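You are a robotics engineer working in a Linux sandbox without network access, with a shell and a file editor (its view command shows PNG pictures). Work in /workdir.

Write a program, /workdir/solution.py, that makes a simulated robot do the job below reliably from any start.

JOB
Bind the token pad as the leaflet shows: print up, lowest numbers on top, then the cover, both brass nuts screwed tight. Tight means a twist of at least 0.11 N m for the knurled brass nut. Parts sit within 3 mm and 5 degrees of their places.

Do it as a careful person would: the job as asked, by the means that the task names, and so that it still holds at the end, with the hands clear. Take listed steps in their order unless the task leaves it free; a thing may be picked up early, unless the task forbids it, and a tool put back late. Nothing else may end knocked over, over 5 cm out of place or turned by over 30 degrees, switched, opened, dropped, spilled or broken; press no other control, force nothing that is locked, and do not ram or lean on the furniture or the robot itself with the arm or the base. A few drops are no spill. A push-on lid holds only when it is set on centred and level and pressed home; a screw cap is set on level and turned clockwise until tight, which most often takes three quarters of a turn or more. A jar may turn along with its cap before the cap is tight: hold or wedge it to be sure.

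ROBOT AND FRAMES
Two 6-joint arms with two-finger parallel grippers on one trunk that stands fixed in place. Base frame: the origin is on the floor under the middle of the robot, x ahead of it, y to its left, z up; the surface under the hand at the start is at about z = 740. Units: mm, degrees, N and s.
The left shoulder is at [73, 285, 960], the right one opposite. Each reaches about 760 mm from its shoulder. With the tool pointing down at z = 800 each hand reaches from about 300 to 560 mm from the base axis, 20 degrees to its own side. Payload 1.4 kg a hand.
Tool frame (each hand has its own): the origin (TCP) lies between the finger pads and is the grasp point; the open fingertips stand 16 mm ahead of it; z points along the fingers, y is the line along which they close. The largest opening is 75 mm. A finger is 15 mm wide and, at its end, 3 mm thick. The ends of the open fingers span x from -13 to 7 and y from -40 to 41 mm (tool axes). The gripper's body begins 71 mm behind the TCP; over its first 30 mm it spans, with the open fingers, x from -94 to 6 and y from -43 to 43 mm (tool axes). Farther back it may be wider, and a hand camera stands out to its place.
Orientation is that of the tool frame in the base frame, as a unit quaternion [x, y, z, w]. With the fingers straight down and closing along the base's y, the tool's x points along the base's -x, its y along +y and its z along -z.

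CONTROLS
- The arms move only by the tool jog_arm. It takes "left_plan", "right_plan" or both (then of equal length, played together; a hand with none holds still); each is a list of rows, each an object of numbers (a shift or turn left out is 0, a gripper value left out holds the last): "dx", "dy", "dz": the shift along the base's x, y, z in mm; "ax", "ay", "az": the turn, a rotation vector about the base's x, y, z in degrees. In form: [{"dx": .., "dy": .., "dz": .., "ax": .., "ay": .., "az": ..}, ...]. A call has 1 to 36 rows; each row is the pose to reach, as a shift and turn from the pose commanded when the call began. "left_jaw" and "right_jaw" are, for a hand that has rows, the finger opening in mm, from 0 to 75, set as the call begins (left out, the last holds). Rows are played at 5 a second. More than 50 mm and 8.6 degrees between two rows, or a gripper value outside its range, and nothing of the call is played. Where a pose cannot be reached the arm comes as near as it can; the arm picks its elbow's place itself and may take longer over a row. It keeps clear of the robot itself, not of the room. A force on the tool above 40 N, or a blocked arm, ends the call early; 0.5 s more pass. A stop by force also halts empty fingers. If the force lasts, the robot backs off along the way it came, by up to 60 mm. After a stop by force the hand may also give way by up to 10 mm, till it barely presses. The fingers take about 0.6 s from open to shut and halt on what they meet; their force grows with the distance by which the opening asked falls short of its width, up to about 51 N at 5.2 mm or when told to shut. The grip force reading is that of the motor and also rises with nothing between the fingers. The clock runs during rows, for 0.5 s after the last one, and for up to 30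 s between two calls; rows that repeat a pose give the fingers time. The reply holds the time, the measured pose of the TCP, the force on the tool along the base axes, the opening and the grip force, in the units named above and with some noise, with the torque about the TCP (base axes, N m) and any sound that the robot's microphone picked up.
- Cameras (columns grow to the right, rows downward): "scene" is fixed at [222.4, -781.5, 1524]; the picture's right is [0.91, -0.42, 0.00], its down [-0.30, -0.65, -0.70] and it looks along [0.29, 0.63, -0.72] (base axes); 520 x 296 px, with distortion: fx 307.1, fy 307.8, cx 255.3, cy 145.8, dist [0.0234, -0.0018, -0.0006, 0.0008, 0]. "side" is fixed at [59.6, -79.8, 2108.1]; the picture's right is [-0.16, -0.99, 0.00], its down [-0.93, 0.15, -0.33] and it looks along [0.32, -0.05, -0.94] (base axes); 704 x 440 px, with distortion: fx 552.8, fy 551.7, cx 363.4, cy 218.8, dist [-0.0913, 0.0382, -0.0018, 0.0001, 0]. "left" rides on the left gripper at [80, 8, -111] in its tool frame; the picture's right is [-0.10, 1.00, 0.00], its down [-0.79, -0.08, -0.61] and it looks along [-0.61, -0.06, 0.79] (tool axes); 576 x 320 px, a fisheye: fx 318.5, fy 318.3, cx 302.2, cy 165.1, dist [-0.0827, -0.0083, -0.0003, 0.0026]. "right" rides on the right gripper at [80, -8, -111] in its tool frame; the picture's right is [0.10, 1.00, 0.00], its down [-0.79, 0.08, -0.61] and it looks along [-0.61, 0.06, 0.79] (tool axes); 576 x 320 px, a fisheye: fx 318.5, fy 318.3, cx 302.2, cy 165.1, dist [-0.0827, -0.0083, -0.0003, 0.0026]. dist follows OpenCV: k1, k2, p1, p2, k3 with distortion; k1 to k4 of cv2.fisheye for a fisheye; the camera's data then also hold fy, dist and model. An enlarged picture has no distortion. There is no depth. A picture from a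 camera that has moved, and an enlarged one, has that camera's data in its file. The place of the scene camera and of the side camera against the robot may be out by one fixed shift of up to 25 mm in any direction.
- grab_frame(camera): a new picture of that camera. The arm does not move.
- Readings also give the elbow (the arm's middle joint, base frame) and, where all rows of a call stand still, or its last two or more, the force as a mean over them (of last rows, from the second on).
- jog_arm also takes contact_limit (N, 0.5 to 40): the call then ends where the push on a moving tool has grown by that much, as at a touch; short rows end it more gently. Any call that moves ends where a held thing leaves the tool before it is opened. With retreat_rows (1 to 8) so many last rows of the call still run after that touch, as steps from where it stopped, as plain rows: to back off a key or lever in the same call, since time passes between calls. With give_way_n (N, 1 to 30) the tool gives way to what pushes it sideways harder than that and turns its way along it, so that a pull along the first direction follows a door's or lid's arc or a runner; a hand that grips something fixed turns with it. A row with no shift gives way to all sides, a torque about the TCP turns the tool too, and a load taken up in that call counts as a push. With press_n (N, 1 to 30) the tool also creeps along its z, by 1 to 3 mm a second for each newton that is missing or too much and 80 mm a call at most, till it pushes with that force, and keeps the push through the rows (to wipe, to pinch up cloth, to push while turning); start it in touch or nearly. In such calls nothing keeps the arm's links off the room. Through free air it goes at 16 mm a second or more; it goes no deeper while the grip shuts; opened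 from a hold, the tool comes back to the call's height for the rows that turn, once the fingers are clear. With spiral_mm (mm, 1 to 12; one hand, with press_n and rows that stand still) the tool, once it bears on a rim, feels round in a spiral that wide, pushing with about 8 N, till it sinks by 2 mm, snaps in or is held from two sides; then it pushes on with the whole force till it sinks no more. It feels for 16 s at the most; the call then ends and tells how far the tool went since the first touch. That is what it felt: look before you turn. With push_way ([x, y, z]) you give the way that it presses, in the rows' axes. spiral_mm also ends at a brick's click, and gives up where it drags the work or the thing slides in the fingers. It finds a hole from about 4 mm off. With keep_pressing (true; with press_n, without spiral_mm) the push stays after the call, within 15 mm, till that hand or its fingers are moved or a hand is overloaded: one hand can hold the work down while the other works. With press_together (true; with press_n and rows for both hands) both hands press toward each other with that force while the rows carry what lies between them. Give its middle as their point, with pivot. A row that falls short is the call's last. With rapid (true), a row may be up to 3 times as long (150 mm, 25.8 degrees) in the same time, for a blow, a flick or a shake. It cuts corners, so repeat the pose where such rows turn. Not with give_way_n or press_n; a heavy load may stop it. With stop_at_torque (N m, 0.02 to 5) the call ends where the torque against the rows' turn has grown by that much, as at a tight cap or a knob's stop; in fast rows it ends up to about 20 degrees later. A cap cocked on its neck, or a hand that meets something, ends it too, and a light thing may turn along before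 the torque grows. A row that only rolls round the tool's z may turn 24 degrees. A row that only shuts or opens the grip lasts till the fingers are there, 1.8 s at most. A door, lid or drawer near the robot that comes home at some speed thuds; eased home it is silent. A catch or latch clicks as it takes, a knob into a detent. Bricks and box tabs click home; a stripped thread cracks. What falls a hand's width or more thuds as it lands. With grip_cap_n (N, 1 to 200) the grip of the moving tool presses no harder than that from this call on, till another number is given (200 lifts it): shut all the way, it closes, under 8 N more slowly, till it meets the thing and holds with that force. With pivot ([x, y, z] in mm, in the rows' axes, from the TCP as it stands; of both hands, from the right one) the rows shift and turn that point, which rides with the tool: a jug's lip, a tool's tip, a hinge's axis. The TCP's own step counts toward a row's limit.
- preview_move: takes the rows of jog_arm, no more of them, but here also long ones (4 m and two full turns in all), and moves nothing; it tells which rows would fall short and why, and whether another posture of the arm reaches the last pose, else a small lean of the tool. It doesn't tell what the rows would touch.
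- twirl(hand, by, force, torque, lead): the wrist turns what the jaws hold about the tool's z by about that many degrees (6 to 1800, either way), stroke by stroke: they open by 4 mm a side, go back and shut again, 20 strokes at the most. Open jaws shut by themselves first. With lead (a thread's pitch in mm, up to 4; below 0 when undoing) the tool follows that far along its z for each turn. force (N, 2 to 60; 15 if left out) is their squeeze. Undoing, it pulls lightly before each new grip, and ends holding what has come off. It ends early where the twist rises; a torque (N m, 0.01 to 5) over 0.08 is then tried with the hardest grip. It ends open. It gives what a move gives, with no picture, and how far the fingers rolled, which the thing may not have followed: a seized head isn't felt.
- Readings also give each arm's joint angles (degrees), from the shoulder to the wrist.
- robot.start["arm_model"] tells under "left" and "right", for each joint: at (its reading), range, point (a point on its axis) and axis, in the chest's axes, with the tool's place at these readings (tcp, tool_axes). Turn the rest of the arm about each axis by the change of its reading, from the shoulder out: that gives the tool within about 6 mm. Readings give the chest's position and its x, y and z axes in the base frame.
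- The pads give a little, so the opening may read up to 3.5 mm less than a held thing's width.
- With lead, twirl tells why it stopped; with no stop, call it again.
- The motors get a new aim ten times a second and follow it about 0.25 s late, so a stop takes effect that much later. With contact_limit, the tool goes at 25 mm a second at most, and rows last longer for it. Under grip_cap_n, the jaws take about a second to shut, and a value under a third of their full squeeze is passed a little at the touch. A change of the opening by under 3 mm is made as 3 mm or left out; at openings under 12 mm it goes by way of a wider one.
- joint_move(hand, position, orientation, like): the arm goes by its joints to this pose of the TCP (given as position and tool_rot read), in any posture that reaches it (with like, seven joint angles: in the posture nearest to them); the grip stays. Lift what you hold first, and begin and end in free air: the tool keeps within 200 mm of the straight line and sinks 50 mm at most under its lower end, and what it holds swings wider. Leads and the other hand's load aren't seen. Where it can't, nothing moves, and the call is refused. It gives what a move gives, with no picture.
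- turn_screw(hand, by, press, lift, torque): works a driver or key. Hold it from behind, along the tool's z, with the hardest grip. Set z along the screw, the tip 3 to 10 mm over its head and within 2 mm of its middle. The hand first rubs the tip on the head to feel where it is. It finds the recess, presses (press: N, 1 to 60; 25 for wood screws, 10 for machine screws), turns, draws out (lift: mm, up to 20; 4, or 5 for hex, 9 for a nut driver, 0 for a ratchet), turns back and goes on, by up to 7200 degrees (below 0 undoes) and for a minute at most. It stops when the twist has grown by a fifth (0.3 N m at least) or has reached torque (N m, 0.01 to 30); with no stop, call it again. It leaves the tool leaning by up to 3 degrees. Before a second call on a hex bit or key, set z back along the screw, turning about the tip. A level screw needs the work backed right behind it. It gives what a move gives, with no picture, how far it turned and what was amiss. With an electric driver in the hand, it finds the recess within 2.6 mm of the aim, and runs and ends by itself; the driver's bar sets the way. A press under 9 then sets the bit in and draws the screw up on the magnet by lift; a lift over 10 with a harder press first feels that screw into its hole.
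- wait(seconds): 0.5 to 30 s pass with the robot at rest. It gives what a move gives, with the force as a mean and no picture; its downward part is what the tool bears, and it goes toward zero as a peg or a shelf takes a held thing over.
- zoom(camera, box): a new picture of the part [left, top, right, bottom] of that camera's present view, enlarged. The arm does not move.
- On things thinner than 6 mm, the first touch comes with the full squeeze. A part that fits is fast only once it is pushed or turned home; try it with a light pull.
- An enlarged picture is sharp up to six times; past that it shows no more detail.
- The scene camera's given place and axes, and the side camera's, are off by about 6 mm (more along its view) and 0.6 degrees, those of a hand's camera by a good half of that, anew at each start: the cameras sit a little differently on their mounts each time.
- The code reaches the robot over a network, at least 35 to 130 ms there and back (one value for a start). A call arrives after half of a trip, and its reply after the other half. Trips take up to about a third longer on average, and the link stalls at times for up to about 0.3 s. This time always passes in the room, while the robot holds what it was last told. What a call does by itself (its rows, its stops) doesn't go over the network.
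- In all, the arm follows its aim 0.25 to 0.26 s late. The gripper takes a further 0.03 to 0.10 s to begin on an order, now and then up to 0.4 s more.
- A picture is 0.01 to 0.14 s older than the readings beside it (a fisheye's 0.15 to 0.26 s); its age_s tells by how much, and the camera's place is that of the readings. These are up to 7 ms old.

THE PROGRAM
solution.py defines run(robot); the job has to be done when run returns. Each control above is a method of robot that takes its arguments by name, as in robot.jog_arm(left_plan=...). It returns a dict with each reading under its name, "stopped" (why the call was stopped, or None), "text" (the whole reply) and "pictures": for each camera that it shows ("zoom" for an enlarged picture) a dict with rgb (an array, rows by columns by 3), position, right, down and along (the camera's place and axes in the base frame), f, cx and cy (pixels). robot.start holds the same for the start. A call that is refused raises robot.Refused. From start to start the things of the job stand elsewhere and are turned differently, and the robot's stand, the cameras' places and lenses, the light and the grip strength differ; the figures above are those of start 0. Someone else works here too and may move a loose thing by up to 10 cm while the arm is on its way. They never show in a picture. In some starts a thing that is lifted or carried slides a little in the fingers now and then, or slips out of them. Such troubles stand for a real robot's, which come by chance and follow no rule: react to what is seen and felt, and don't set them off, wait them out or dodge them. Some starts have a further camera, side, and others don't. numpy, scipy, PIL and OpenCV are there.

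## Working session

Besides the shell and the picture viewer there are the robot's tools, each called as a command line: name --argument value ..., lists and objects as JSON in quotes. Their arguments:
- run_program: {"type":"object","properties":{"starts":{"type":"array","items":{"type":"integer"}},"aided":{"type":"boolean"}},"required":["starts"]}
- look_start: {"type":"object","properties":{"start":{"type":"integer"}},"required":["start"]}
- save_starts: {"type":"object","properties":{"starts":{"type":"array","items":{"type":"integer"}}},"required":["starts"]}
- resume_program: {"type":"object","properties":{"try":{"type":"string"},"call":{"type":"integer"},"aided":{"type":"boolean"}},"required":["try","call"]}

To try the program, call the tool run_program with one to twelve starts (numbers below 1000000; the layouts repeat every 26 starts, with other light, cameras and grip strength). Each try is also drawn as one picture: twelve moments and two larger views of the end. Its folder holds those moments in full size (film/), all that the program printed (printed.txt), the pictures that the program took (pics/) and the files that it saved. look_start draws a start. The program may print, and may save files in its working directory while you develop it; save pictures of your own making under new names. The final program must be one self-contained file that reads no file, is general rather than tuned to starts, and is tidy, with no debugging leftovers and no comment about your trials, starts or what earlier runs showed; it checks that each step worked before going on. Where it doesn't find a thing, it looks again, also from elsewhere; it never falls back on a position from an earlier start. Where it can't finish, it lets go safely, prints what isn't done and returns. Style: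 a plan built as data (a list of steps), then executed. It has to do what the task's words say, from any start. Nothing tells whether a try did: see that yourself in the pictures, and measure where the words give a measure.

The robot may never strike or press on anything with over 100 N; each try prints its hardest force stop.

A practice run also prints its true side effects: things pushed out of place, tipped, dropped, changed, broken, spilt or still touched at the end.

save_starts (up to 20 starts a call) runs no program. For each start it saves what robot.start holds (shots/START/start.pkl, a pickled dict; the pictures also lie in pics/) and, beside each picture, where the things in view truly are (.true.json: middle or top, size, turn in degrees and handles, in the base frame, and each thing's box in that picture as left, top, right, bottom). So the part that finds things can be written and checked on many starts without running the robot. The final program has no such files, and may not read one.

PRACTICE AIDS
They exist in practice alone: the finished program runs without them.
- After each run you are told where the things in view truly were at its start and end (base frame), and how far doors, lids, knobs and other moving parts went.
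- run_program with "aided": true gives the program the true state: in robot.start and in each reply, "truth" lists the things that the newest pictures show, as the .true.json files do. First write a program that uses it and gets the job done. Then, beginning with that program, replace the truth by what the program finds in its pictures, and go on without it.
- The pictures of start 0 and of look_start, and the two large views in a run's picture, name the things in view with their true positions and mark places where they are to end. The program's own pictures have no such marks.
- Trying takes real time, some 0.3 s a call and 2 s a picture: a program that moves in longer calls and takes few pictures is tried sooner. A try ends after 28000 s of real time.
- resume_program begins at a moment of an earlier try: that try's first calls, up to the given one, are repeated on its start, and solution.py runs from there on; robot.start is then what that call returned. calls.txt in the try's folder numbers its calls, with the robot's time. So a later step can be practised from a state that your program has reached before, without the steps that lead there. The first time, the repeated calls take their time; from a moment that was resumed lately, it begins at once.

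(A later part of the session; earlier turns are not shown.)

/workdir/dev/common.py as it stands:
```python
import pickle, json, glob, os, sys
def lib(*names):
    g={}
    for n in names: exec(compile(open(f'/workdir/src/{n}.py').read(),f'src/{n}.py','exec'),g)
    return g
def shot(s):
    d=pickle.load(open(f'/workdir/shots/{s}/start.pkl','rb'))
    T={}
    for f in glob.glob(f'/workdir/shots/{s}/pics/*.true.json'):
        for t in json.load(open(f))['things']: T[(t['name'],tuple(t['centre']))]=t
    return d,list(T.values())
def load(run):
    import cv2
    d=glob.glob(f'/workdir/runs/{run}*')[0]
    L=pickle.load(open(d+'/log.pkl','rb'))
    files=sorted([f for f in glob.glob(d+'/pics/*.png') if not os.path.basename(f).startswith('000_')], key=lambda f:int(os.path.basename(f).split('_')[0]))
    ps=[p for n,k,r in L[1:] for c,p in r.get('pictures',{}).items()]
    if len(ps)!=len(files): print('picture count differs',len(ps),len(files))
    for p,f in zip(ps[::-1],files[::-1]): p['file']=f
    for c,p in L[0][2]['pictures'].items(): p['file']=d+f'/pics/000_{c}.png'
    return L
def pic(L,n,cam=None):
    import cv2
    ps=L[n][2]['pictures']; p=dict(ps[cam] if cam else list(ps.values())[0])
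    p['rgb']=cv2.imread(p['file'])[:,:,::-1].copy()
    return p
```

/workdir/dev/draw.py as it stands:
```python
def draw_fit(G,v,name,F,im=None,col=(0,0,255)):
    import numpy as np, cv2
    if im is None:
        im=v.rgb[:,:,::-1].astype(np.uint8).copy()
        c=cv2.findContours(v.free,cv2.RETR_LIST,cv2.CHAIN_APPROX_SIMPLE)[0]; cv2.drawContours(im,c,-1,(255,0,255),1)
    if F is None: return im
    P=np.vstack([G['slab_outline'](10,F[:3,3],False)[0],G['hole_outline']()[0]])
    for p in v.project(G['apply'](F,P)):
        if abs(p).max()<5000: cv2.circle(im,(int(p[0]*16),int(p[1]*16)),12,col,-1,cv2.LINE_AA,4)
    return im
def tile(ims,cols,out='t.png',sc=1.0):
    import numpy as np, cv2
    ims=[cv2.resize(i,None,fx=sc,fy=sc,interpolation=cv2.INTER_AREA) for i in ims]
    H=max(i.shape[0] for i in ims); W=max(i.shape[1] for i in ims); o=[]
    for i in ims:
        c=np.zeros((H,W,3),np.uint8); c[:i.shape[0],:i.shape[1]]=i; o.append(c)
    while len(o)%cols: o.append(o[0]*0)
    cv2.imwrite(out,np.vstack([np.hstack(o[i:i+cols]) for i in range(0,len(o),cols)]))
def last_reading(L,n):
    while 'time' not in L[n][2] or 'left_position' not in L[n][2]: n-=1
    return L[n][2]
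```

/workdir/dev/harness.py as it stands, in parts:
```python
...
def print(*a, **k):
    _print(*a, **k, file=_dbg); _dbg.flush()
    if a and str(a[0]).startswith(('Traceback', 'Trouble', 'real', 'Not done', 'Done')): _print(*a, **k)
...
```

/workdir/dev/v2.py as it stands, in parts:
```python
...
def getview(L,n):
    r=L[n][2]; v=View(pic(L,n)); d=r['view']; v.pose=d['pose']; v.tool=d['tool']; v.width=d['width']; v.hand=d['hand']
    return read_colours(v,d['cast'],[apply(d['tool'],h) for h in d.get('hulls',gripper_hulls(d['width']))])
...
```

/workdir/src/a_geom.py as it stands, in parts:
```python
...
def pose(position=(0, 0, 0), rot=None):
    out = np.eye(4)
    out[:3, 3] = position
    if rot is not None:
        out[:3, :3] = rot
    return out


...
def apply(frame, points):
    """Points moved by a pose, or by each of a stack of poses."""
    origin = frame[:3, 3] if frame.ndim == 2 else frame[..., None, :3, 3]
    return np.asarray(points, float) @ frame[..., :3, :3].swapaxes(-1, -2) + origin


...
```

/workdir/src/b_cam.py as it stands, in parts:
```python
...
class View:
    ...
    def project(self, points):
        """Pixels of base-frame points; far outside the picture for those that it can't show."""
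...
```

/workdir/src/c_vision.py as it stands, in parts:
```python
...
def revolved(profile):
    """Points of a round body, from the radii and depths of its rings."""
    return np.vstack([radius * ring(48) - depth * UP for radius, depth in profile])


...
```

```bash
cd /workdir && grep -v " cal " runs/015_start4/dbg.txt | sed -n '/CHECKPOINT survey/,$p' | head -120 | cut -c1-170
```

```text
83 CHECKPOINT survey 83
83 nuts [array([462.99, 394.52, 751.  ]), array([456.28, -74.69, 751.  ])]
86 fit left blue True [1.   0.67 0.95 1.   1.   1.  ] [628.39 160.7  754.59] -87.7 tilt 0.64 [0.98 0.61]
86 move blue False left 118 grip [-6.17 -1.54  8.76] 14 45 to [280.  30. 750.] -140
89 fit left blue True [0.96 1.   1.   1.   1.   1.  ] [627.03 161.11 750.33] -87.86 tilt 0.2 [0.96 0.64]
92 fit left blue True [0.96 1.   1.   0.95 1.   1.  ] [626.61 161.09 750.23] -87.86 tilt 0.04 [0.96 0.72]
93 at grasp [-0.98 -0.33 -0.   -0.04 -0.   -0.06] [-3.3  0.5  0.2]
94 shut [-0.48 -0.94 -2.5  -0.09 -0.15 -0.18] 53.3 16.2
98 fit left blue True [0.83 1.   0.57 0.61 1.   0.69] [622.75 154.39 827.95] -73.74 tilt 1.2 []
98 inhand [ 7.43 -0.02 -0.37  0.23 -0.04  4.28]
101 fit left blue True [0.83 0.83 0.59 0.66 1.   1.  ] [285.68  30.04 832.6 ] -140.25 tilt 1.08 []
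101 inhand [ 0.06  0.06  0.08 -0.11  0.06  0.03]
103 lowered [-1.22  0.66 -0.83  0.29  0.28 -0.14] [-0.7  0.5 -0.7]
108 fit left blue True [0.83 1.   1.   1.   1.   1.  ] [278.26  30.08 749.5 ] -140.33 tilt 0.29 [0.96 0.61]
108 move blue True right 0 grip [0.  0.  8.5] 180 0 to [ 304.52 -123.21  753.  ] -130
113 fit right blue True [1. 1. 1. 1. 1. 1.] [279.07  30.45 749.37] -140.33 tilt 0.36 [0.97 0.64]
117 fit right blue True [1.   0.96 1.   1.   1.   1.  ] [278.67  30.27 749.83] -140.33 tilt 0.33 [0.98 0.64]
118 at grasp [-0.54  0.15 -0.34  0.15  0.06 -0.01] [-0.8 -1.3  0.5]
119 shut [-0.43 -0.36 -1.82 -0.11  0.08 -0.11] 53.6 16.4
123 fit right blue True [1.   0.92 0.59 0.68 1.   1.  ] [279.3   27.98 827.61] -140.42 tilt 0.38 []
123 inhand [ 0.03  0.21  0.18 -0.17  0.02 -0.08]
126 fit right blue True [1.   1.   0.59 0.68 1.   1.  ] [235.45 -51.66 828.39] -129.59 tilt 0.71 []
126 inhand [-0.18 -0.1  -0.19  0.21 -0.03  0.07]
127 round [350.08 -93.42 795.  ] tilt 0.0 score 0.81 found 1.0 err 0.066
128 round [ 284.05 -173.41  795.  ] tilt 0.0 score 0.82 found 1.0 err 0.071
128 posts 103.72158619900877 [-0.22  0.58 -0.4 ]
129 settle True [0.26 0.53 0.87 0.64 0.21 0.99]
130 settle False [-0.59 -0.66 -0.61 -0.35 -0.86 -0.49]
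131 settle False [ 0.8   0.07  0.98  1.05 -0.13  1.09]
132 settle True [-0.85  0.15  0.51 -0.81  0.12  0.51]
133 settle False [ 0.24  0.27 -0.58  0.28  0.24 -0.86]
135 fit right blue True [1.   1.   0.59 0.66 1.   1.  ] [ 304.6  -122.36  808.43] -129.59 tilt 0.14 []
135 inhand [-0.04  0.02  0.07  0.07 -0.08 -0.08]
136 entered [-0.47 -0.68  0.3   0.08 -0.13  0.03] [ 0.3  0.3 -0.4]
138 fit right blue True [1.   1.   0.61 0.66 1.   1.  ] [ 303.62 -123.24  797.71] -129.6 tilt 0.14 []
138 inhand [ 0.14 -0.23  0.24 -0.01  0.02 -0.01]
140 lowered [ 1.39  1.09  0.46 -0.07 -0.04 -0.1 ] [-0.6 -0.2  0.5]
145 fit right blue True [1.   0.88 1.   1.   0.69 0.31] [ 304.54 -121.63  754.02] -129.55 tilt 0.18 [0.94 0.64]
145 stacked [ 1.01  1.65  0.67 -0.03 -0.16  0.05]
146 CHECKPOINT blue 146
149 fit right green True [1. 1. 1. 1. 1. 1.] [ 552.01 -468.23  750.56] 142.47 tilt 0.37 [0.96 0.64]
149 move green True right 25 grip [ 2.02 -0.    9.81] 180 16 to [ 304.63 -121.58  763.  ] -130
152 fit right green True [1.   0.96 1.   1.   1.   1.  ] [ 551.15 -467.76  749.84] 142.51 tilt 0.29 [0.95 0.67]
155 fit right green True [1.   0.83 1.   1.   1.   1.  ] [ 550.85 -467.45  749.28] 142.51 tilt 0.27 [0.94 0.61]
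156 at grasp [-0.18 -0.6   2.1   0.11  0.04 -0.  ] [0.3 0.8 1.1]
158 shut [-1.2  -1.15 -1.81  0.08 -0.07  0.  ] 53.6 17.4
162 fit right green True [1.   0.83 0.66 0.73 1.   1.  ] [ 547.76 -467.51  828.73] 142.42 tilt 0.86 []
162 inhand [ 0.02  1.55  0.3   0.04  0.01 -0.2 ]
165 fit right green True [1.   0.88 0.66 0.73 1.   1.  ] [237.23 -70.71 853.06] -129.82 tilt 0.57 []
165 inhand [-0.01  0.24  0.17 -0.24  0.04  0.04]
166 round [350.9  -92.79 795.  ] tilt 0.0 score 0.81 found 1.0 err 0.045
167 round [ 284.91 -172.92  795.  ] tilt 0.0 score 0.8 found 1.0 err 0.121
167 posts 103.80359943266286 [ 0.44 -0.39 -0.28]
168 settle True [-0.84 -0.43 -0.91 -0.29 -0.88 -1.  ]
169 settle True [-0.11 -0.1  -0.93 -0.21 -0.02 -0.85]
171 fit right green True [1.   0.79 0.66 0.73 1.   1.  ] [ 304.88 -122.21  808.12] -129.44 tilt 0.37 []
171 inhand [ 0.14  0.09 -0.15  0.17  0.04  0.1 ]
172 entered [ 0.27 -0.01  0.97  0.24  0.07  0.13] [-0.1  0.  -0.5]
174 fit right green True [1.   0.83 0.68 0.7  1.   1.  ] [ 305.43 -121.7   798.06] -129.43 tilt 0.12 []
174 inhand [-0.5  -0.22  0.   -0.01 -0.07 -0.19]
176 lowered [ 5.28  5.04 -2.09  0.76 -0.77 -0.22] [-3.2 -1.9 17.1]
181 fit right green True [1.   0.83 0.93 0.98 0.94 1.  ] [ 309.59 -122.28  792.82] -129.73 tilt 10.69 [0.9  0.58]
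181 stacked [ 4.17 -0.57 29.82 -6.89 -8.18 -0.29]
182 CHECKPOINT green 182
186 fit left yellow True [1. 1. 1. 1. 1. 1.] [433.89 120.7  749.46] 89.54 tilt 0.34 [0.94 0.56]
186 move yellow True left 38 grip [-0.99  0.    9.46] 180 8 to [ 309.59 -122.28  773.  ] -130
189 fit left yellow True [1. 1. 1. 1. 1. 1.] [433.56 121.27 749.46] 89.53 tilt 0.03 [0.92 0.64]
192 fit left yellow True [1. 1. 1. 1. 1. 1.] [433.24 120.83 749.87] 89.57 tilt 0.06 [0.92 0.61]
193 at grasp [ 0.52  0.3   1.22  0.04 -0.2  -0.09] [ 1.  -0.3  0.8]
194 shut [-0.25  0.61 -1.2   0.11 -0.12 -0.  ] 53.6 16.5
198 fit left yellow True [1.   0.5  0.64 0.57 1.   1.  ] [433.24 122.23 828.09] 89.76 tilt 0.94 []
198 inhand [0.13 0.18 0.26 0.22 0.06 0.06]
201 fit left yellow True [1.   0.   0.61 0.57 1.   1.  ] [258.62 -41.6  828.6 ] -129.68 tilt 1.14 []
201 inhand [-0.1   0.12  0.14 -0.22 -0.07 -0.01]
203 round [ 289.23 -174.91  795.  ] tilt 0.0 score 0.37 found 0.81 err 0.207
204 fit left green True [1.   0.42 1.   0.84 1.   1.  ] [ 308.53 -122.73  793.49] -129.71 tilt 10.49 [0.86 0.58]
207 fit left yellow True [1.   0.75 0.64 0.57 1.   1.  ] [260.02 -43.45 823.29] -129.68 tilt 0.3 []
207 inhand [ 0.46 -0.05  0.07  0.03 -0.1  -0.  ]
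209 round [ 289.45 -174.95  795.  ] tilt 0.0 score 0.36 found 0.77 err 0.063
210 fit left green True [1.   0.33 1.   0.82 1.   1.  ] [ 308.29 -122.81  793.57] -129.71 tilt 10.46 [0.85 0.64]
213 fit left yellow True [1.   0.12 0.64 0.55 1.   1.  ] [259.04 -41.69 823.93] -130.03 tilt 0.18 []
213 inhand [-0.34 -0.08 -0.02  0.    0.15  0.1 ]
216 fit left green True [1.   0.33 1.   0.84 1.   1.  ] [ 308.48 -122.48  793.65] -129.68 tilt 10.51 [0.85 0.61]
219 fit left yellow True [1.   0.   0.61 0.55 1.   1.  ] [258.26 -42.88 822.54] -129.38 tilt 0.05 []
219 inhand [-0.17  0.07  0.15 -0.22 -0.12 -0.05]
222 fit left green True [1.   0.33 1.   0.82 1.   1.  ] [ 308.4  -122.72  793.57] -129.66 tilt 10.51 [0.85 0.56]
225 fit left yellow True [1.   0.92 0.66 0.55 0.94 1.  ] [258.2  -42.56 823.91] -129.82 tilt 0.28 []
225 inhand [ 0.23 -0.27 -0.53  0.31  0.02 -0.03]
227 round [ 289.18 -174.82  795.  ] tilt 0.0 score 0.35 found 0.85 err 0.227
228 fit left green True [1.   0.33 1.   0.82 1.   1.  ] [ 308.4  -122.6   793.48] -129.66 tilt 10.56 [0.85 0.62]
Trouble: the yellow doesn't go onto the posts
231 fit left yellow True [1.   0.   0.66 0.55 1.   1.  ] [280.54  -1.8  822.26] -140.05 tilt 0.29 []
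231 inhand [-0.38 -0.06  0.46 -0.26  0.08  0.03]
233 lowered [ 0.37 -0.36  0.04  0.08 -0.14 -0.07] [-0.9  0.9  1. ]
238 fit left yellow True [1. 1. 1. 1. 1. 1.] [280.54  -0.91 750.28] -140.0 tilt 0.14 [0.96 0.61]
242 fit right green True [1. 1. 1. 1. 1. 1.] [ 309.35 -121.44  792.81] -129.64 tilt 10.25 [0.96 0.64]
245 fit right yellow True [1. 1. 1. 1. 1. 1.] [280.34  -0.59 749.99] -140.2 tilt 0.13 [0.98 0.64]
245 move yellow True right 0 grip [0.  0.  8.5] 180 0 to [ 309.35 -121.44  773.  ] -130
248 fit right yellow True [1. 1. 1. 1. 1. 1.] [279.78  -0.24 749.48] -140.2 tilt 0.18 [0.96 0.61]
251 fit right yellow True [1.   0.96 1.   1.   1.   1.  ] [279.18  -0.07 749.55] -140.12 tilt 0.09 [0.97 0.61]
252 at grasp [ 0.87 -0.17  0.51  0.16 -0.04  0.01] [-0.2  0.6  0.3]
253 shut [-0.78 -0.79 -1.72 -0.23  0.3   0.01] 53.6 16.7
257 fit right yellow True [1.   1.   0.61 0.66 1.   1.  ] [277.54  -0.74 827.25] -140.39 tilt 0.51 []
257 inhand [ 0.13  0.16 -0.11  0.12 -0.07 -0.12]
260 fit right yellow True [1.   1.   0.59 0.68 1.   1.  ] [240.17 -50.96 827.84] -129.93 tilt 0.48 []
260 inhand [-0.   -0.    0.11 -0.01  0.11 -0.07]
261 round [396.56 -89.33 795.  ] tilt 0.0 score 0.62 found 0.58 err 0.047
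263 fit right green True [1.   0.5  1.   0.84 1.   1.  ] [ 309.03 -121.54  792.89] -129.63 tilt 10.27 [0.82 0.56]
266 fit right yellow True [1.   1.   0.59 0.68 1.   1.  ] [239.29 -51.54 821.7 ] -129.4 tilt 0.22 []
266 inhand [ 0.24  0.09 -0.07  0.01 -0.03  0.02]
267 round [394.63 -89.67 795.  ] tilt 0.0 score 0.62 found 0.58 err 0.047
269 fit right green True [1.   0.5  1.   0.84 1.   1.  ] [ 309.01 -121.57  792.77] -129.62 tilt 10.37 [0.82 0.61]
272 fit right yellow True [1.   1.   0.57 0.68 0.94 1.  ] [240.   -50.04 825.77] -129.61 tilt 0.23 []
272 inhand [ 0.01 -0.04  0.02  0.02  0.03 -0.04]
273 round [396.22 -89.06 795.  ] tilt 0.0 score 0.66 found 0.58 err 0.037
275 fit right green True [1.   0.5  1.   0.86 1.   1.  ] [ 308.89 -121.46  792.83] -129.63 tilt 10.28 [0.82 0.56]
278 fit right yellow True [1.   1.   0.57 0.68 1.   1.  ] [239.44 -52.4  821.6 ] -129.71 tilt 0.3 []
278 inhand [-0.11  0.14  0.09 -0.04 -0.04  0.05]
279 round [394.99 -89.72 795.  ] tilt 0.0 score 0.6 found 0.69 err 0.09
281 fit right green True [1.   0.46 1.   0.82 1.   1.  ] [ 309.11 -121.62  792.85] -129.61 tilt 10.34 [0.82 0.58]
```

```bash
cd /workdir/dev && python3 - <<'E'
from common import *
import numpy as np
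L=load('015_start4')
for n in range(171,178):
    a,k,r=L[n]; print(n,a,{kk:(len(v) if isinstance(v,list) else v) for kk,v in k.items()},r.get('right_position'),r.get('right_wrist_force'),r.get('right_moment'),r.get('right_width'),r.get('right_joint angles'),r.get('stopped'))
print(L[175][1])
E
python3 v2.py 015_start4 3 0.7 1.2 166 167 171 174 181 242
```

```text
171 zoom {'camera': 'right', 'box': 4} None None None None None None
172 jog_arm {'right_plan': 7} [309.3, -119.8, 808.6] [-0.1, 0.0, -0.5] [-0.06, -0.01, -0.03] 53.6 [36.5, 13.7, 0.0, 131.2, 16.9, 86.4, -17.9] None
173 wait {'seconds': 0.5} [309.3, -119.9, 808.6] [-0.1, -0.4, 0.8] [-0.05, 0.0, 0.03] 53.6 [36.5, 13.7, 0.0, 131.2, 16.9, 86.4, -17.9] None
174 zoom {'camera': 'right', 'box': 4} None None None None None None
175 jog_arm {'right_plan': 4} [309.7, -118.8, 803.2] [-4.6, -2.7, 16.2] [-0.28, -0.01, -0.03] 53.6 [36.6, 14.3, 0.0, 132.1, 14.9, 86.5, -18.0] None
176 jog_arm {'right_plan': 9} [314.7, -114.3, 772.4] [-3.2, -1.9, 17.1] [-0.21, 0.02, -0.01] 52.9 [36.6, 20.7, 0.0, 133.1, 6.9, 86.4, -17.6] None
177 jog_arm {'right_plan': 6, 'right_jaw': 75.0} [307.4, -117.6, 760.1] [-1.9, -0.8, 4.8] [-0.05, -0.02, -0.02] 74.7 [36.6, 22.6, 0.0, 134.2, 5.2, 85.9, -17.3] None
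{'right_plan': [{'dx': 0.022, 'dy': 0.112, 'dz': -8.12, 'ax': -0.031, 'ay': 0.003, 'az': -0.001}, {'dx': 0.047, 'dy': 0.226, 'dz': -16.24, 'ax': -0.062, 'ay': 0.005, 'az': -0.002}, {'dx': 0.074, 'dy': 0.343, 'dz': -24.36, 'ax': -0.093, 'ay': 0.007, 'az': -0.002}, {'dx': 0.074, 'dy': 0.343, 'dz': -24.36, 'ax': -0.093, 'ay': 0.007, 'az': -0.002}]}
```

View /workdir/dev/t.png

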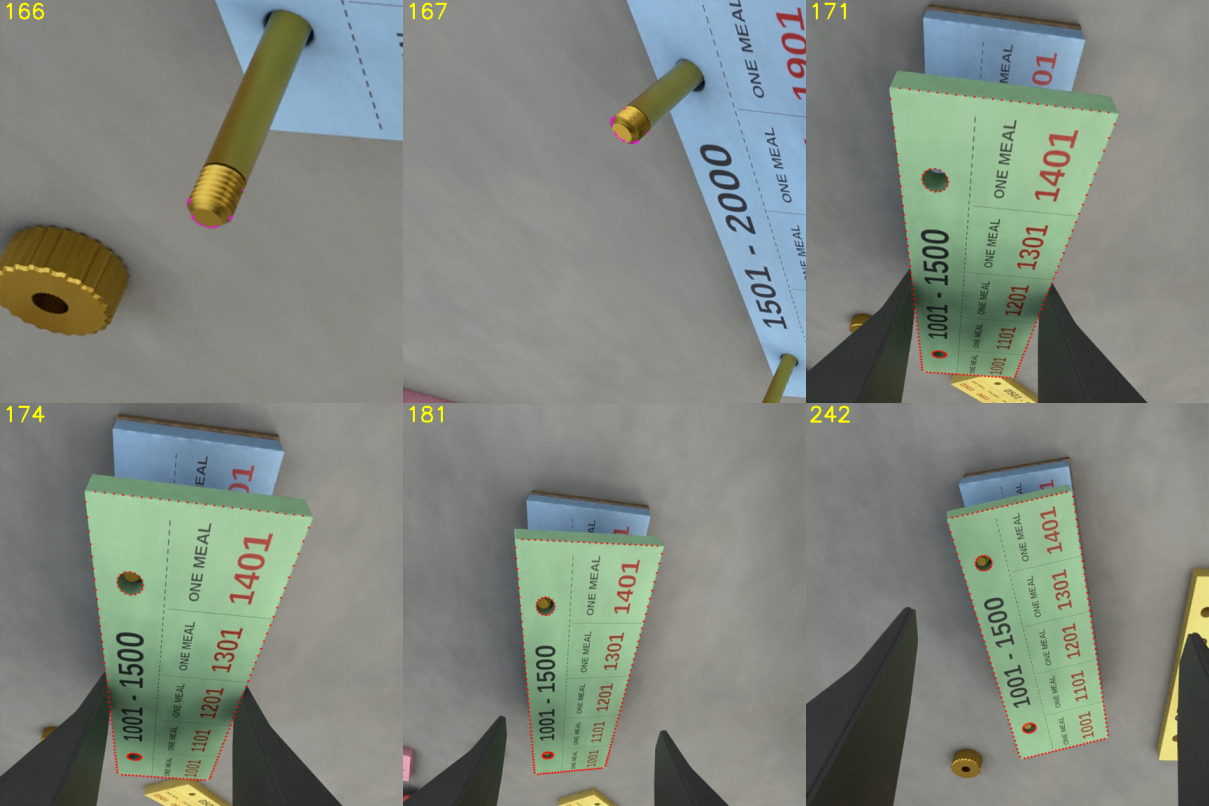

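```bash
cd /workdir/dev && python3 - <<'E'
from v2 import *
L=load('015_start4'); L0=load('015_start0'); ims=[]
for LL,n in ((L,166),(L,127),(L0,184),(L0,183)):
    v=getview(LL,n); F=v.pose@LL[n][2]['rounds'][0]
    c=v.project(apply(F,[0,0,-7])); 
    im=v.rgb[:,:,::-1].astype(np.uint8); k=3
    M=np.array([[k,0,300-k*c[0]],[0,k,300-k*c[1]]]); im=cv2.warpAffine(im,M,(600,600),flags=cv2.INTER_CUBIC)
    for r,d in ((3,10),(3,20),(3,30),(3,2)):
        for p in v.project(apply(F,revolved([(r,d)]))): cv2.circle(im,tuple((M@[*p,1]).round().astype(int).tolist()),1,(255,0,255),-1)
    ims.append(im)
tile(ims,2,sc=1)
E
```

```text
(no output)
```

View /workdir/dev/t.png

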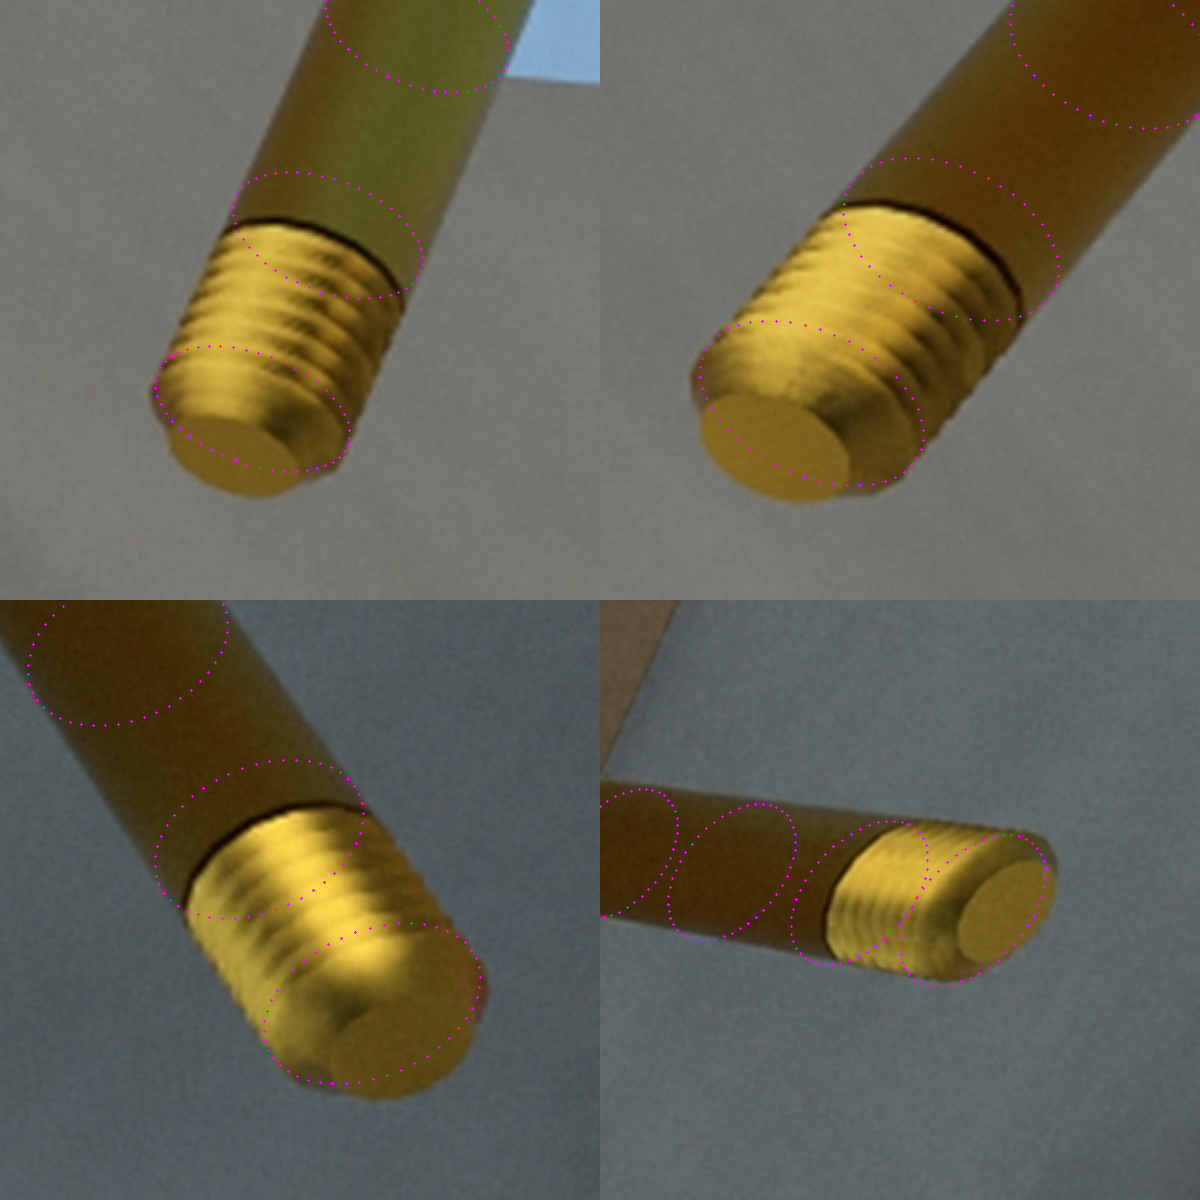

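```bash
cd /workdir && python3 - <<'E'
import sys; sys.path.insert(0,'dev')
from common import *
L=load('015_start4'); print(L[174][1])
E
cat > solution.py <<'E'
import numpy as np
def run(robot):
    def show(t,r): print(t,r['right_position'],r['right_wrist_force'],r['right_moment'],r['right_width'],r['stopped'])
    def pics():
        robot.wait(seconds=0.5)
        robot.zoom(camera='right',box=[240,0,340,20]); robot.zoom(camera='right',box=[240,170,340,190])
    show('start',robot.wait(seconds=0.5)); pics()
    for i in range(4):
        r=robot.jog_arm(right_plan=[{'dz':-0.5*(k+1)} for k in range(4)]+[{'dz':-2}]*2); show('down',r)
    pics()
    for d in ((.64,.77),(-.64,-.77),(.77,-.64),(-.77,.64)):
        r=robot.jog_arm(right_plan=[{'dx':d[0]*s,'dy':d[1]*s} for s in (1,2,2,1,0,0)]); show(d,r)
    pics()
E
```

```text
{'camera': 'right', 'box': [156, 68, 476, 88]}
```

resume_program --try "015_start4" --call 173

```text
start 4: the program ran to its end; ended at 251 s after 18 calls; force stops 0; side effects: vr pad green is still touched; picture: runs/016_start4/film.png
truly, at the start (base frame, mm): back board middle [306.0, -128.0, 767.0], turned -129.0 degrees; blue token wad middle [628.0, 156.0, 745.0], turned -88.0 degrees; green token wad middle [553.0, -471.0, 745.0], turned 143.0 degrees; yellow token wad middle [435.0, 115.0, 745.0], turned 90.0 degrees; pink token wad middle [576.0, -175.0, 745.0], turned 118.0 degrees; red pad cover middle [610.0, -10.0, 755.0], turned -90.0 degrees; knurled brass nut middle [457.0, 386.0, 745.0], turned 126.0 degrees; knurled brass nut middle [457.0, -80.0, 745.0], turned -7.0 degrees
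truly, at the end (base frame, mm): back board middle [307.0, -128.0, 767.0], turned -129.0 degrees; blue token wad middle [307.0, -128.0, 749.0], turned -130.0 degrees; green token wad middle [306.0, -129.0, 783.0], turned -129.0 degrees; yellow token wad middle [435.0, 115.0, 745.0], turned 90.0 degrees; pink token wad middle [576.0, -175.0, 745.0], turned 118.0 degrees; red pad cover middle [610.0, -10.0, 755.0], turned -90.0 degrees; knurled brass nut middle [457.0, 386.0, 745.0], turned 126.0 degrees; knurled brass nut middle [457.0, -80.0, 745.0], turned -7.0 degrees; cover rest middle [610.0, -10.0, 747.0], turned -90.0 degrees
start [309.4, -119.7, 808.7] [-0.9, -0.3, 1.1] [-0.05, 0.0, -0.02] 53.6 None
down [308.2, -120.4, 806.9] [-0.2, 0.0, 0.5] [-0.02, -0.01, -0.01] 53.6 None
down [308.9, -120.2, 804.1] [-0.6, 0.8, 1.0] [-0.01, 0.03, -0.02] 53.6 None
down [308.9, -120.4, 802.6] [-0.2, -0.2, 0.8] [-0.03, -0.01, -0.04] 53.6 None
down [308.8, -120.2, 800.0] [-0.6, -0.2, 0.1] [-0.03, -0.03, -0.03] 53.6 None
(0.64, 0.77) [309.0, -120.7, 799.8] [-0.6, 0.6, -0.9] [0.0, 0.0, 0.0] 53.6 None
(-0.64, -0.77) [308.0, -120.2, 798.8] [0.4, -0.1, 0.5] [-0.02, 0.03, 0.06] 53.6 None
(0.77, -0.64) [308.7, -120.9, 798.9] [0.1, -0.5, -0.8] [-0.01, 0.01, 0.0] 53.6 None
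(-0.77, 0.64) [308.4, -120.5, 798.9] [-0.6, -0.3, -1.2] [0.0, 0.01, -0.01] 53.6 None
```

```bash
cd /workdir && cat > solution.py <<'E'
import numpy as np
def run(robot):
    def show(t,r): print(t,r['right_position'],r['right_wrist_force'],r['right_moment'][:2],(r['stopped'] or '')[:30])
    r=robot.wait(seconds=0.5); p0=np.array(r['right_position'])
    def to(p,n,**k):
        nonlocal r
        d=p-np.array(r['right_position'])
        r=robot.jog_arm(right_plan=[dict(zip(('dx','dy','dz'),(d*min(1,(i+1)/n)).tolist())) for i in range(n+1)],**k)
    for off in ((0,0),(1.3,1.5),(2.6,3),(0,0),(-2,-2.4),(0,0),(1.5,-1.3),(-1.5,1.3)):
        for n,k in ((12,dict(contact_limit=4)),(3,dict(contact_limit=4))):
            to(p0+[*off,3],4); to(p0+[*off,1],3); to(p0+[*off,-10],n,**k); show((off,n),r)
E
```

```text
(no output)
```

resume_program --try "015_start4" --call 173

```text
start 4: the program ran to its end; ended at 303 s after 49 calls; force stops 0; side effects: vr pad green is still touched; picture: runs/017_start4/film.png
truly, at the start (base frame, mm): back board middle [306.0, -128.0, 767.0], turned -129.0 degrees; blue token wad middle [628.0, 156.0, 745.0], turned -88.0 degrees; green token wad middle [553.0, -471.0, 745.0], turned 143.0 degrees; yellow token wad middle [435.0, 115.0, 745.0], turned 90.0 degrees; pink token wad middle [576.0, -175.0, 745.0], turned 118.0 degrees; red pad cover middle [610.0, -10.0, 755.0], turned -90.0 degrees; knurled brass nut middle [457.0, 386.0, 745.0], turned 126.0 degrees; knurled brass nut middle [457.0, -80.0, 745.0], turned -7.0 degrees
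truly, at the end (base frame, mm): back board middle [307.0, -127.0, 767.0], turned -129.0 degrees; blue token wad middle [307.0, -127.0, 749.0], turned -130.0 degrees; green token wad middle [307.0, -126.0, 792.0], turned -130.0 degrees; yellow token wad middle [435.0, 115.0, 745.0], turned 90.0 degrees; pink token wad middle [576.0, -175.0, 745.0], turned 118.0 degrees; red pad cover middle [610.0, -10.0, 755.0], turned -90.0 degrees; knurled brass nut middle [457.0, 386.0, 745.0], turned 126.0 degrees; knurled brass nut middle [457.0, -80.0, 745.0], turned -7.0 degrees; cover rest middle [610.0, -10.0, 747.0], turned -90.0 degrees
((0, 0), 12) [309.5, -120.0, 807.0] [-2.7, -2.6, -0.9] [0.1, -0.1] stopped in row 8 (right hand):
((0, 0), 3) [310.3, -118.3, 807.0] [-0.3, 0.4, -0.5] [0.0, 0.02] stopped in row 4 (right hand):
((1.3, 1.5), 12) [310.6, -118.8, 808.1] [1.1, 0.4, 0.0] [0.0, -0.02] stopped in row 6 (right hand):
((1.3, 1.5), 3) [309.2, -118.2, 808.5] [0.4, 0.6, -1.8] [0.02, 0.0] stopped in row 3 (right hand):
((2.6, 3), 12) [310.9, -117.7, 807.6] [-0.7, -0.5, -0.8] [0.01, -0.02] stopped in row 6 (right hand):
((2.6, 3), 3) [312.8, -116.8, 807.4] [-0.9, -0.3, -0.7] [0.03, -0.03] stopped in row 4 (right hand):
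((0, 0), 12) [309.3, -119.3, 807.9] [-0.8, 0.2, -0.6] [0.0, -0.02] stopped in row 6 (right hand):
((0, 0), 3) [309.7, -120.0, 802.1] [-0.3, -0.4, 0.5] [-0.05, 0.03] 
((-2, -2.4), 12) [307.9, -121.7, 809.6] [0.5, 0.2, -0.1] [0.0, 0.0] stopped in row 3 (right hand):
((-2, -2.4), 3) [307.6, -122.7, 807.1] [-0.1, 1.2, -2.0] [0.04, -0.03] stopped in row 3 (right hand):
((0, 0), 12) [308.7, -119.8, 810.4] [-0.5, -0.1, -0.3] [0.0, 0.02] stopped in row 2 (right hand):
((0, 0), 3) [308.5, -120.4, 807.0] [1.2, 0.6, -0.9] [-0.08, 0.02] stopped in row 3 (right hand):
((1.5, -1.3), 12) [310.9, -121.0, 809.2] [-0.3, 0.3, -0.4] [-0.03, 0.03] stopped in row 3 (right hand):
((1.5, -1.3), 3) [310.2, -120.7, 806.6] [0.4, 0.4, -0.2] [-0.05, -0.01] stopped in row 4 (right hand):
((-1.5, 1.3), 12) [307.9, -118.9, 808.3] [0.7, 0.6, 0.7] [-0.03, -0.01] stopped in row 5 (right hand):
((-1.5, 1.3), 3) [308.9, -117.4, 807.0] [-1.4, -0.2, -0.3] [-0.06, 0.04] stopped in row 4 (right hand):
```

```bash
cd /workdir && cat > solution.py <<'E'
import numpy as np
def run(robot):
    def show(t,r): print(t,r['right_position'],r['right_wrist_force'],r['right_moment'][:2],(r['stopped'] or '')[:30])
    r=robot.wait(seconds=0.5); p0=np.array(r['right_position'])
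    def to(p,n,**k):
        nonlocal r
        d=p-np.array(r['right_position'])
        r=robot.jog_arm(right_plan=[dict(zip(('dx','dy','dz'),(d*min(1,(i+1)/n)).tolist())) for i in range(n+1)],**k)
    for off in ((0,0),(1.3,1.5),(2.6,3),(0,0),(-2,-2.4),(0,0),(1.5,-1.3),(-1.5,1.3)):
        for n in (8,2):
            to(p0+[*off,-9],n); show((off,n),r)
            to(p0+[*off,2],4); to(p0+[*off,1],3); z=r['right_position'][2]
            if z>p0[2]+4 or z<p0[2]-1: print('  z',z)
E
```

```text
(no output)
```

resume_program --try "015_start4" --call 173

```text
start 4: the program ran to its end; ended at 308 s after 49 calls; force stops 0; side effects: vr pad green is still touched; picture: runs/018_start4/film.png
truly, at the start (base frame, mm): back board middle [306.0, -128.0, 767.0], turned -129.0 degrees; blue token wad middle [628.0, 156.0, 745.0], turned -88.0 degrees; green token wad middle [553.0, -471.0, 745.0], turned 143.0 degrees; yellow token wad middle [435.0, 115.0, 745.0], turned 90.0 degrees; pink token wad middle [576.0, -175.0, 745.0], turned 118.0 degrees; red pad cover middle [610.0, -10.0, 755.0], turned -90.0 degrees; knurled brass nut middle [457.0, 386.0, 745.0], turned 126.0 degrees; knurled brass nut middle [457.0, -80.0, 745.0], turned -7.0 degrees
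truly, at the end (base frame, mm): back board middle [307.0, -127.0, 767.0], turned -129.0 degrees; blue token wad middle [307.0, -127.0, 749.0], turned -130.0 degrees; green token wad middle [306.0, -127.0, 792.0], turned -129.0 degrees; yellow token wad middle [435.0, 115.0, 745.0], turned 90.0 degrees; pink token wad middle [576.0, -175.0, 745.0], turned 118.0 degrees; red pad cover middle [610.0, -10.0, 755.0], turned -90.0 degrees; knurled brass nut middle [457.0, 386.0, 745.0], turned 126.0 degrees; knurled brass nut middle [457.0, -80.0, 745.0], turned -7.0 degrees; cover rest middle [610.0, -10.0, 747.0], turned -90.0 degrees
((0, 0), 8) [308.9, -119.9, 799.9] [-0.7, -0.1, -0.3] [-0.01, 0.0] 
((0, 0), 2) [310.0, -119.0, 806.6] [-0.5, 0.5, 4.4] [-0.11, 0.07] 
((1.3, 1.5), 8) [310.0, -119.0, 802.0] [-0.1, 0.0, 0.8] [-0.04, 0.0] 
((1.3, 1.5), 2) [311.5, -117.4, 806.8] [0.0, -1.6, 4.0] [-0.14, 0.06] 
((2.6, 3), 8) [311.9, -117.6, 806.5] [-0.9, -1.2, 4.9] [-0.08, 0.09] 
  z 807.2
((2.6, 3), 2) [311.6, -117.3, 806.4] [-1.0, -2.1, 4.6] [-0.1, 0.07] 
  z 807.6
((0, 0), 8) [312.7, -117.3, 806.4] [1.1, 1.0, 5.6] [-0.13, 0.09] 
  z 806.5
((0, 0), 2) [309.0, -120.1, 803.8] [-0.1, 0.2, 0.8] [-0.03, -0.03] 
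((-2, -2.4), 8) [309.3, -120.5, 806.8] [-0.3, -0.5, 2.4] [-0.02, -0.03] 
((-2, -2.4), 2) [307.6, -121.6, 803.1] [1.1, 0.6, -0.2] [0.02, 0.01] 
  z 807.5
((0, 0), 8) [307.1, -121.1, 804.2] [-0.5, -1.4, 0.3] [-0.03, 0.0] 
((0, 0), 2) [311.6, -118.9, 806.5] [-1.5, 0.5, 2.1] [-0.03, -0.01] 
((1.5, -1.3), 8) [310.7, -120.5, 801.9] [0.5, -0.1, -0.2] [-0.02, 0.02] 
((1.5, -1.3), 2) [311.2, -121.1, 806.2] [-2.9, -1.1, 5.1] [-0.1, 0.05] 
((-1.5, 1.3), 8) [310.4, -119.3, 806.5] [0.4, -0.2, 3.6] [-0.03, 0.02] 
  z 807.5
((-1.5, 1.3), 2) [307.6, -119.1, 806.4] [-0.2, 0.3, 4.6] [-0.15, 0.06] 
  z 807.6
```

```bash
cd /workdir && cat > solution.py <<'E'
import numpy as np
def run(robot):
    def show(t,r): print(t,r['right_position'],r['right_wrist_force'],(r['stopped'] or '')[:30])
    r=robot.wait(seconds=0.5); p0=np.array(r['right_position']); rng=np.random.default_rng(1)
    def rows(R,**k):
        nonlocal r
        r=robot.jog_arm(right_plan=[dict(zip(('dx','dy','dz','ax','ay','az'),map(float,x))) for x in R],**k)
    def to(p,n):
        d=p-np.array(r['right_position']); rows([d*min(1,(i+1)/n) for i in range(n+1)])
    X=np.array([-.64,-.77,0]); Y=np.array([.77,-.64,0]); Z=np.array([0,0,1.])
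    def w(kind):
        t=np.arange(1,17)/16; s=np.sin(4*np.pi*t); c=np.cos(4*np.pi*t)-(t==1); o=np.zeros(3)
        if kind=='circle': R=[[*(3*(a*X+b*Y)-4*u*Z),*o] for a,b,u in zip(s,c,t)]
        if kind=='x': R=[[*(3.5*a*X-4*u*Z),*o] for a,u in zip(s,t)]
        if kind=='yaw': R=[[*(-4*u*Z),*(2.5*a*Z)] for a,u in zip(s,t)]
        if kind=='tilt': R=[[*(-4*u*Z),*(4*a*X)] for a,u in zip(s,t)]
        rows(R+[R[-1]])
    out={}
    for i in range(20):
        kind=('circle','x','yaw','tilt')[i%4]
        for k in range(4):
            a=rng.uniform(0,6.28); off=np.array([np.cos(a),np.sin(a)])*3
            for _ in range(3):
                if r['right_position'][2]<p0[2]-0.5: to(p0+[*off,2],4)
            to(p0+[*off,-8],2)
            if r['right_position'][2]>806: break
        else: continue
        if i<6:
            robot.wait(seconds=0.5); robot.zoom(camera='right',box=[240,0,340,20])
        b=r['right_position'][2],r['right_wrist_force'][2]; w(kind)
        out.setdefault(kind,[]).append((*b,'>',r['right_position'][2],r['right_wrist_force'][2]))
    for k,v in out.items(): print(k,*v)
E
```

```text
(no output)
```

resume_program --try "015_start4" --call 173

```text
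start 4: the program ran to its end; ended at 512 s after 182 calls; force stops 0; side effects: vr pad green is still touched; picture: runs/019_start4/film.png
truly, at the start (base frame, mm): back board middle [306.0, -128.0, 767.0], turned -129.0 degrees; blue token wad middle [628.0, 156.0, 745.0], turned -88.0 degrees; green token wad middle [553.0, -471.0, 745.0], turned 143.0 degrees; yellow token wad middle [435.0, 115.0, 745.0], turned 90.0 degrees; pink token wad middle [576.0, -175.0, 745.0], turned 118.0 degrees; red pad cover middle [610.0, -10.0, 755.0], turned -90.0 degrees; knurled brass nut middle [457.0, 386.0, 745.0], turned 126.0 degrees; knurled brass nut middle [457.0, -80.0, 745.0], turned -7.0 degrees
truly, at the end (base frame, mm): back board middle [310.0, -126.0, 767.0], turned -129.0 degrees; blue token wad middle [310.0, -125.0, 749.0], turned -129.0 degrees; green token wad middle [310.0, -125.0, 792.0], turned -130.0 degrees; yellow token wad middle [435.0, 115.0, 745.0], turned 90.0 degrees; pink token wad middle [576.0, -175.0, 745.0], turned 118.0 degrees; red pad cover middle [610.0, -10.0, 755.0], turned -90.0 degrees; knurled brass nut middle [457.0, 386.0, 745.0], turned 126.0 degrees; knurled brass nut middle [457.0, -80.0, 745.0], turned -7.0 degrees; cover rest middle [610.0, -10.0, 747.0], turned -90.0 degrees
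circle (806.9, 1.4, '>', 806.2, 6.4) (807.1, 0.7, '>', 805.6, 3.0)
x (806.5, 2.6, '>', 806.3, 6.4) (806.2, 2.6, '>', 799.1, -1.6) (806.2, 1.2, '>', 799.9, -0.2)
yaw (806.6, 4.0, '>', 805.9, 7.0) (806.2, 2.8, '>', 805.6, 6.0) (806.5, 2.7, '>', 799.7, -0.1) (806.3, 0.8, '>', 800.8, -0.2)
tilt (807.1, 1.4, '>', 806.0, 6.4) (806.6, 2.6, '>', 798.7, -1.7) (806.3, 1.0, '>', 805.6, 5.2)
```

```bash
cd /workdir && ls runs/019_start4/pics | tail -12; cd dev; python3 - <<'E'
from draw import *
import glob,cv2
fs=sorted(glob.glob('../runs/019_start4/pics/*zoom*.png'))[-4:]+sorted(glob.glob('../runs/016_start4/pics/*zoom*.png'))[-6:]
print(fs); tile([cv2.imread(f) for f in fs],5,sc=0.5)
E
```

```text
211_zoom.json
211_zoom.png
219_zoom.json
219_zoom.png
227_zoom.json
227_zoom.png
238_zoom.json
238_zoom.png
259_zoom.json
259_zoom.png
['../runs/019_start4/pics/219_zoom.png', '../runs/019_start4/pics/227_zoom.png', '../runs/019_start4/pics/238_zoom.png', '../runs/019_start4/pics/259_zoom.png', '../runs/016_start4/pics/206_zoom.png', '../runs/016_start4/pics/207_zoom.png', '../runs/016_start4/pics/214_zoom.png', '../runs/016_start4/pics/215_zoom.png', '../runs/016_start4/pics/222_zoom.png', '../runs/016_start4/pics/223_zoom.png']
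```

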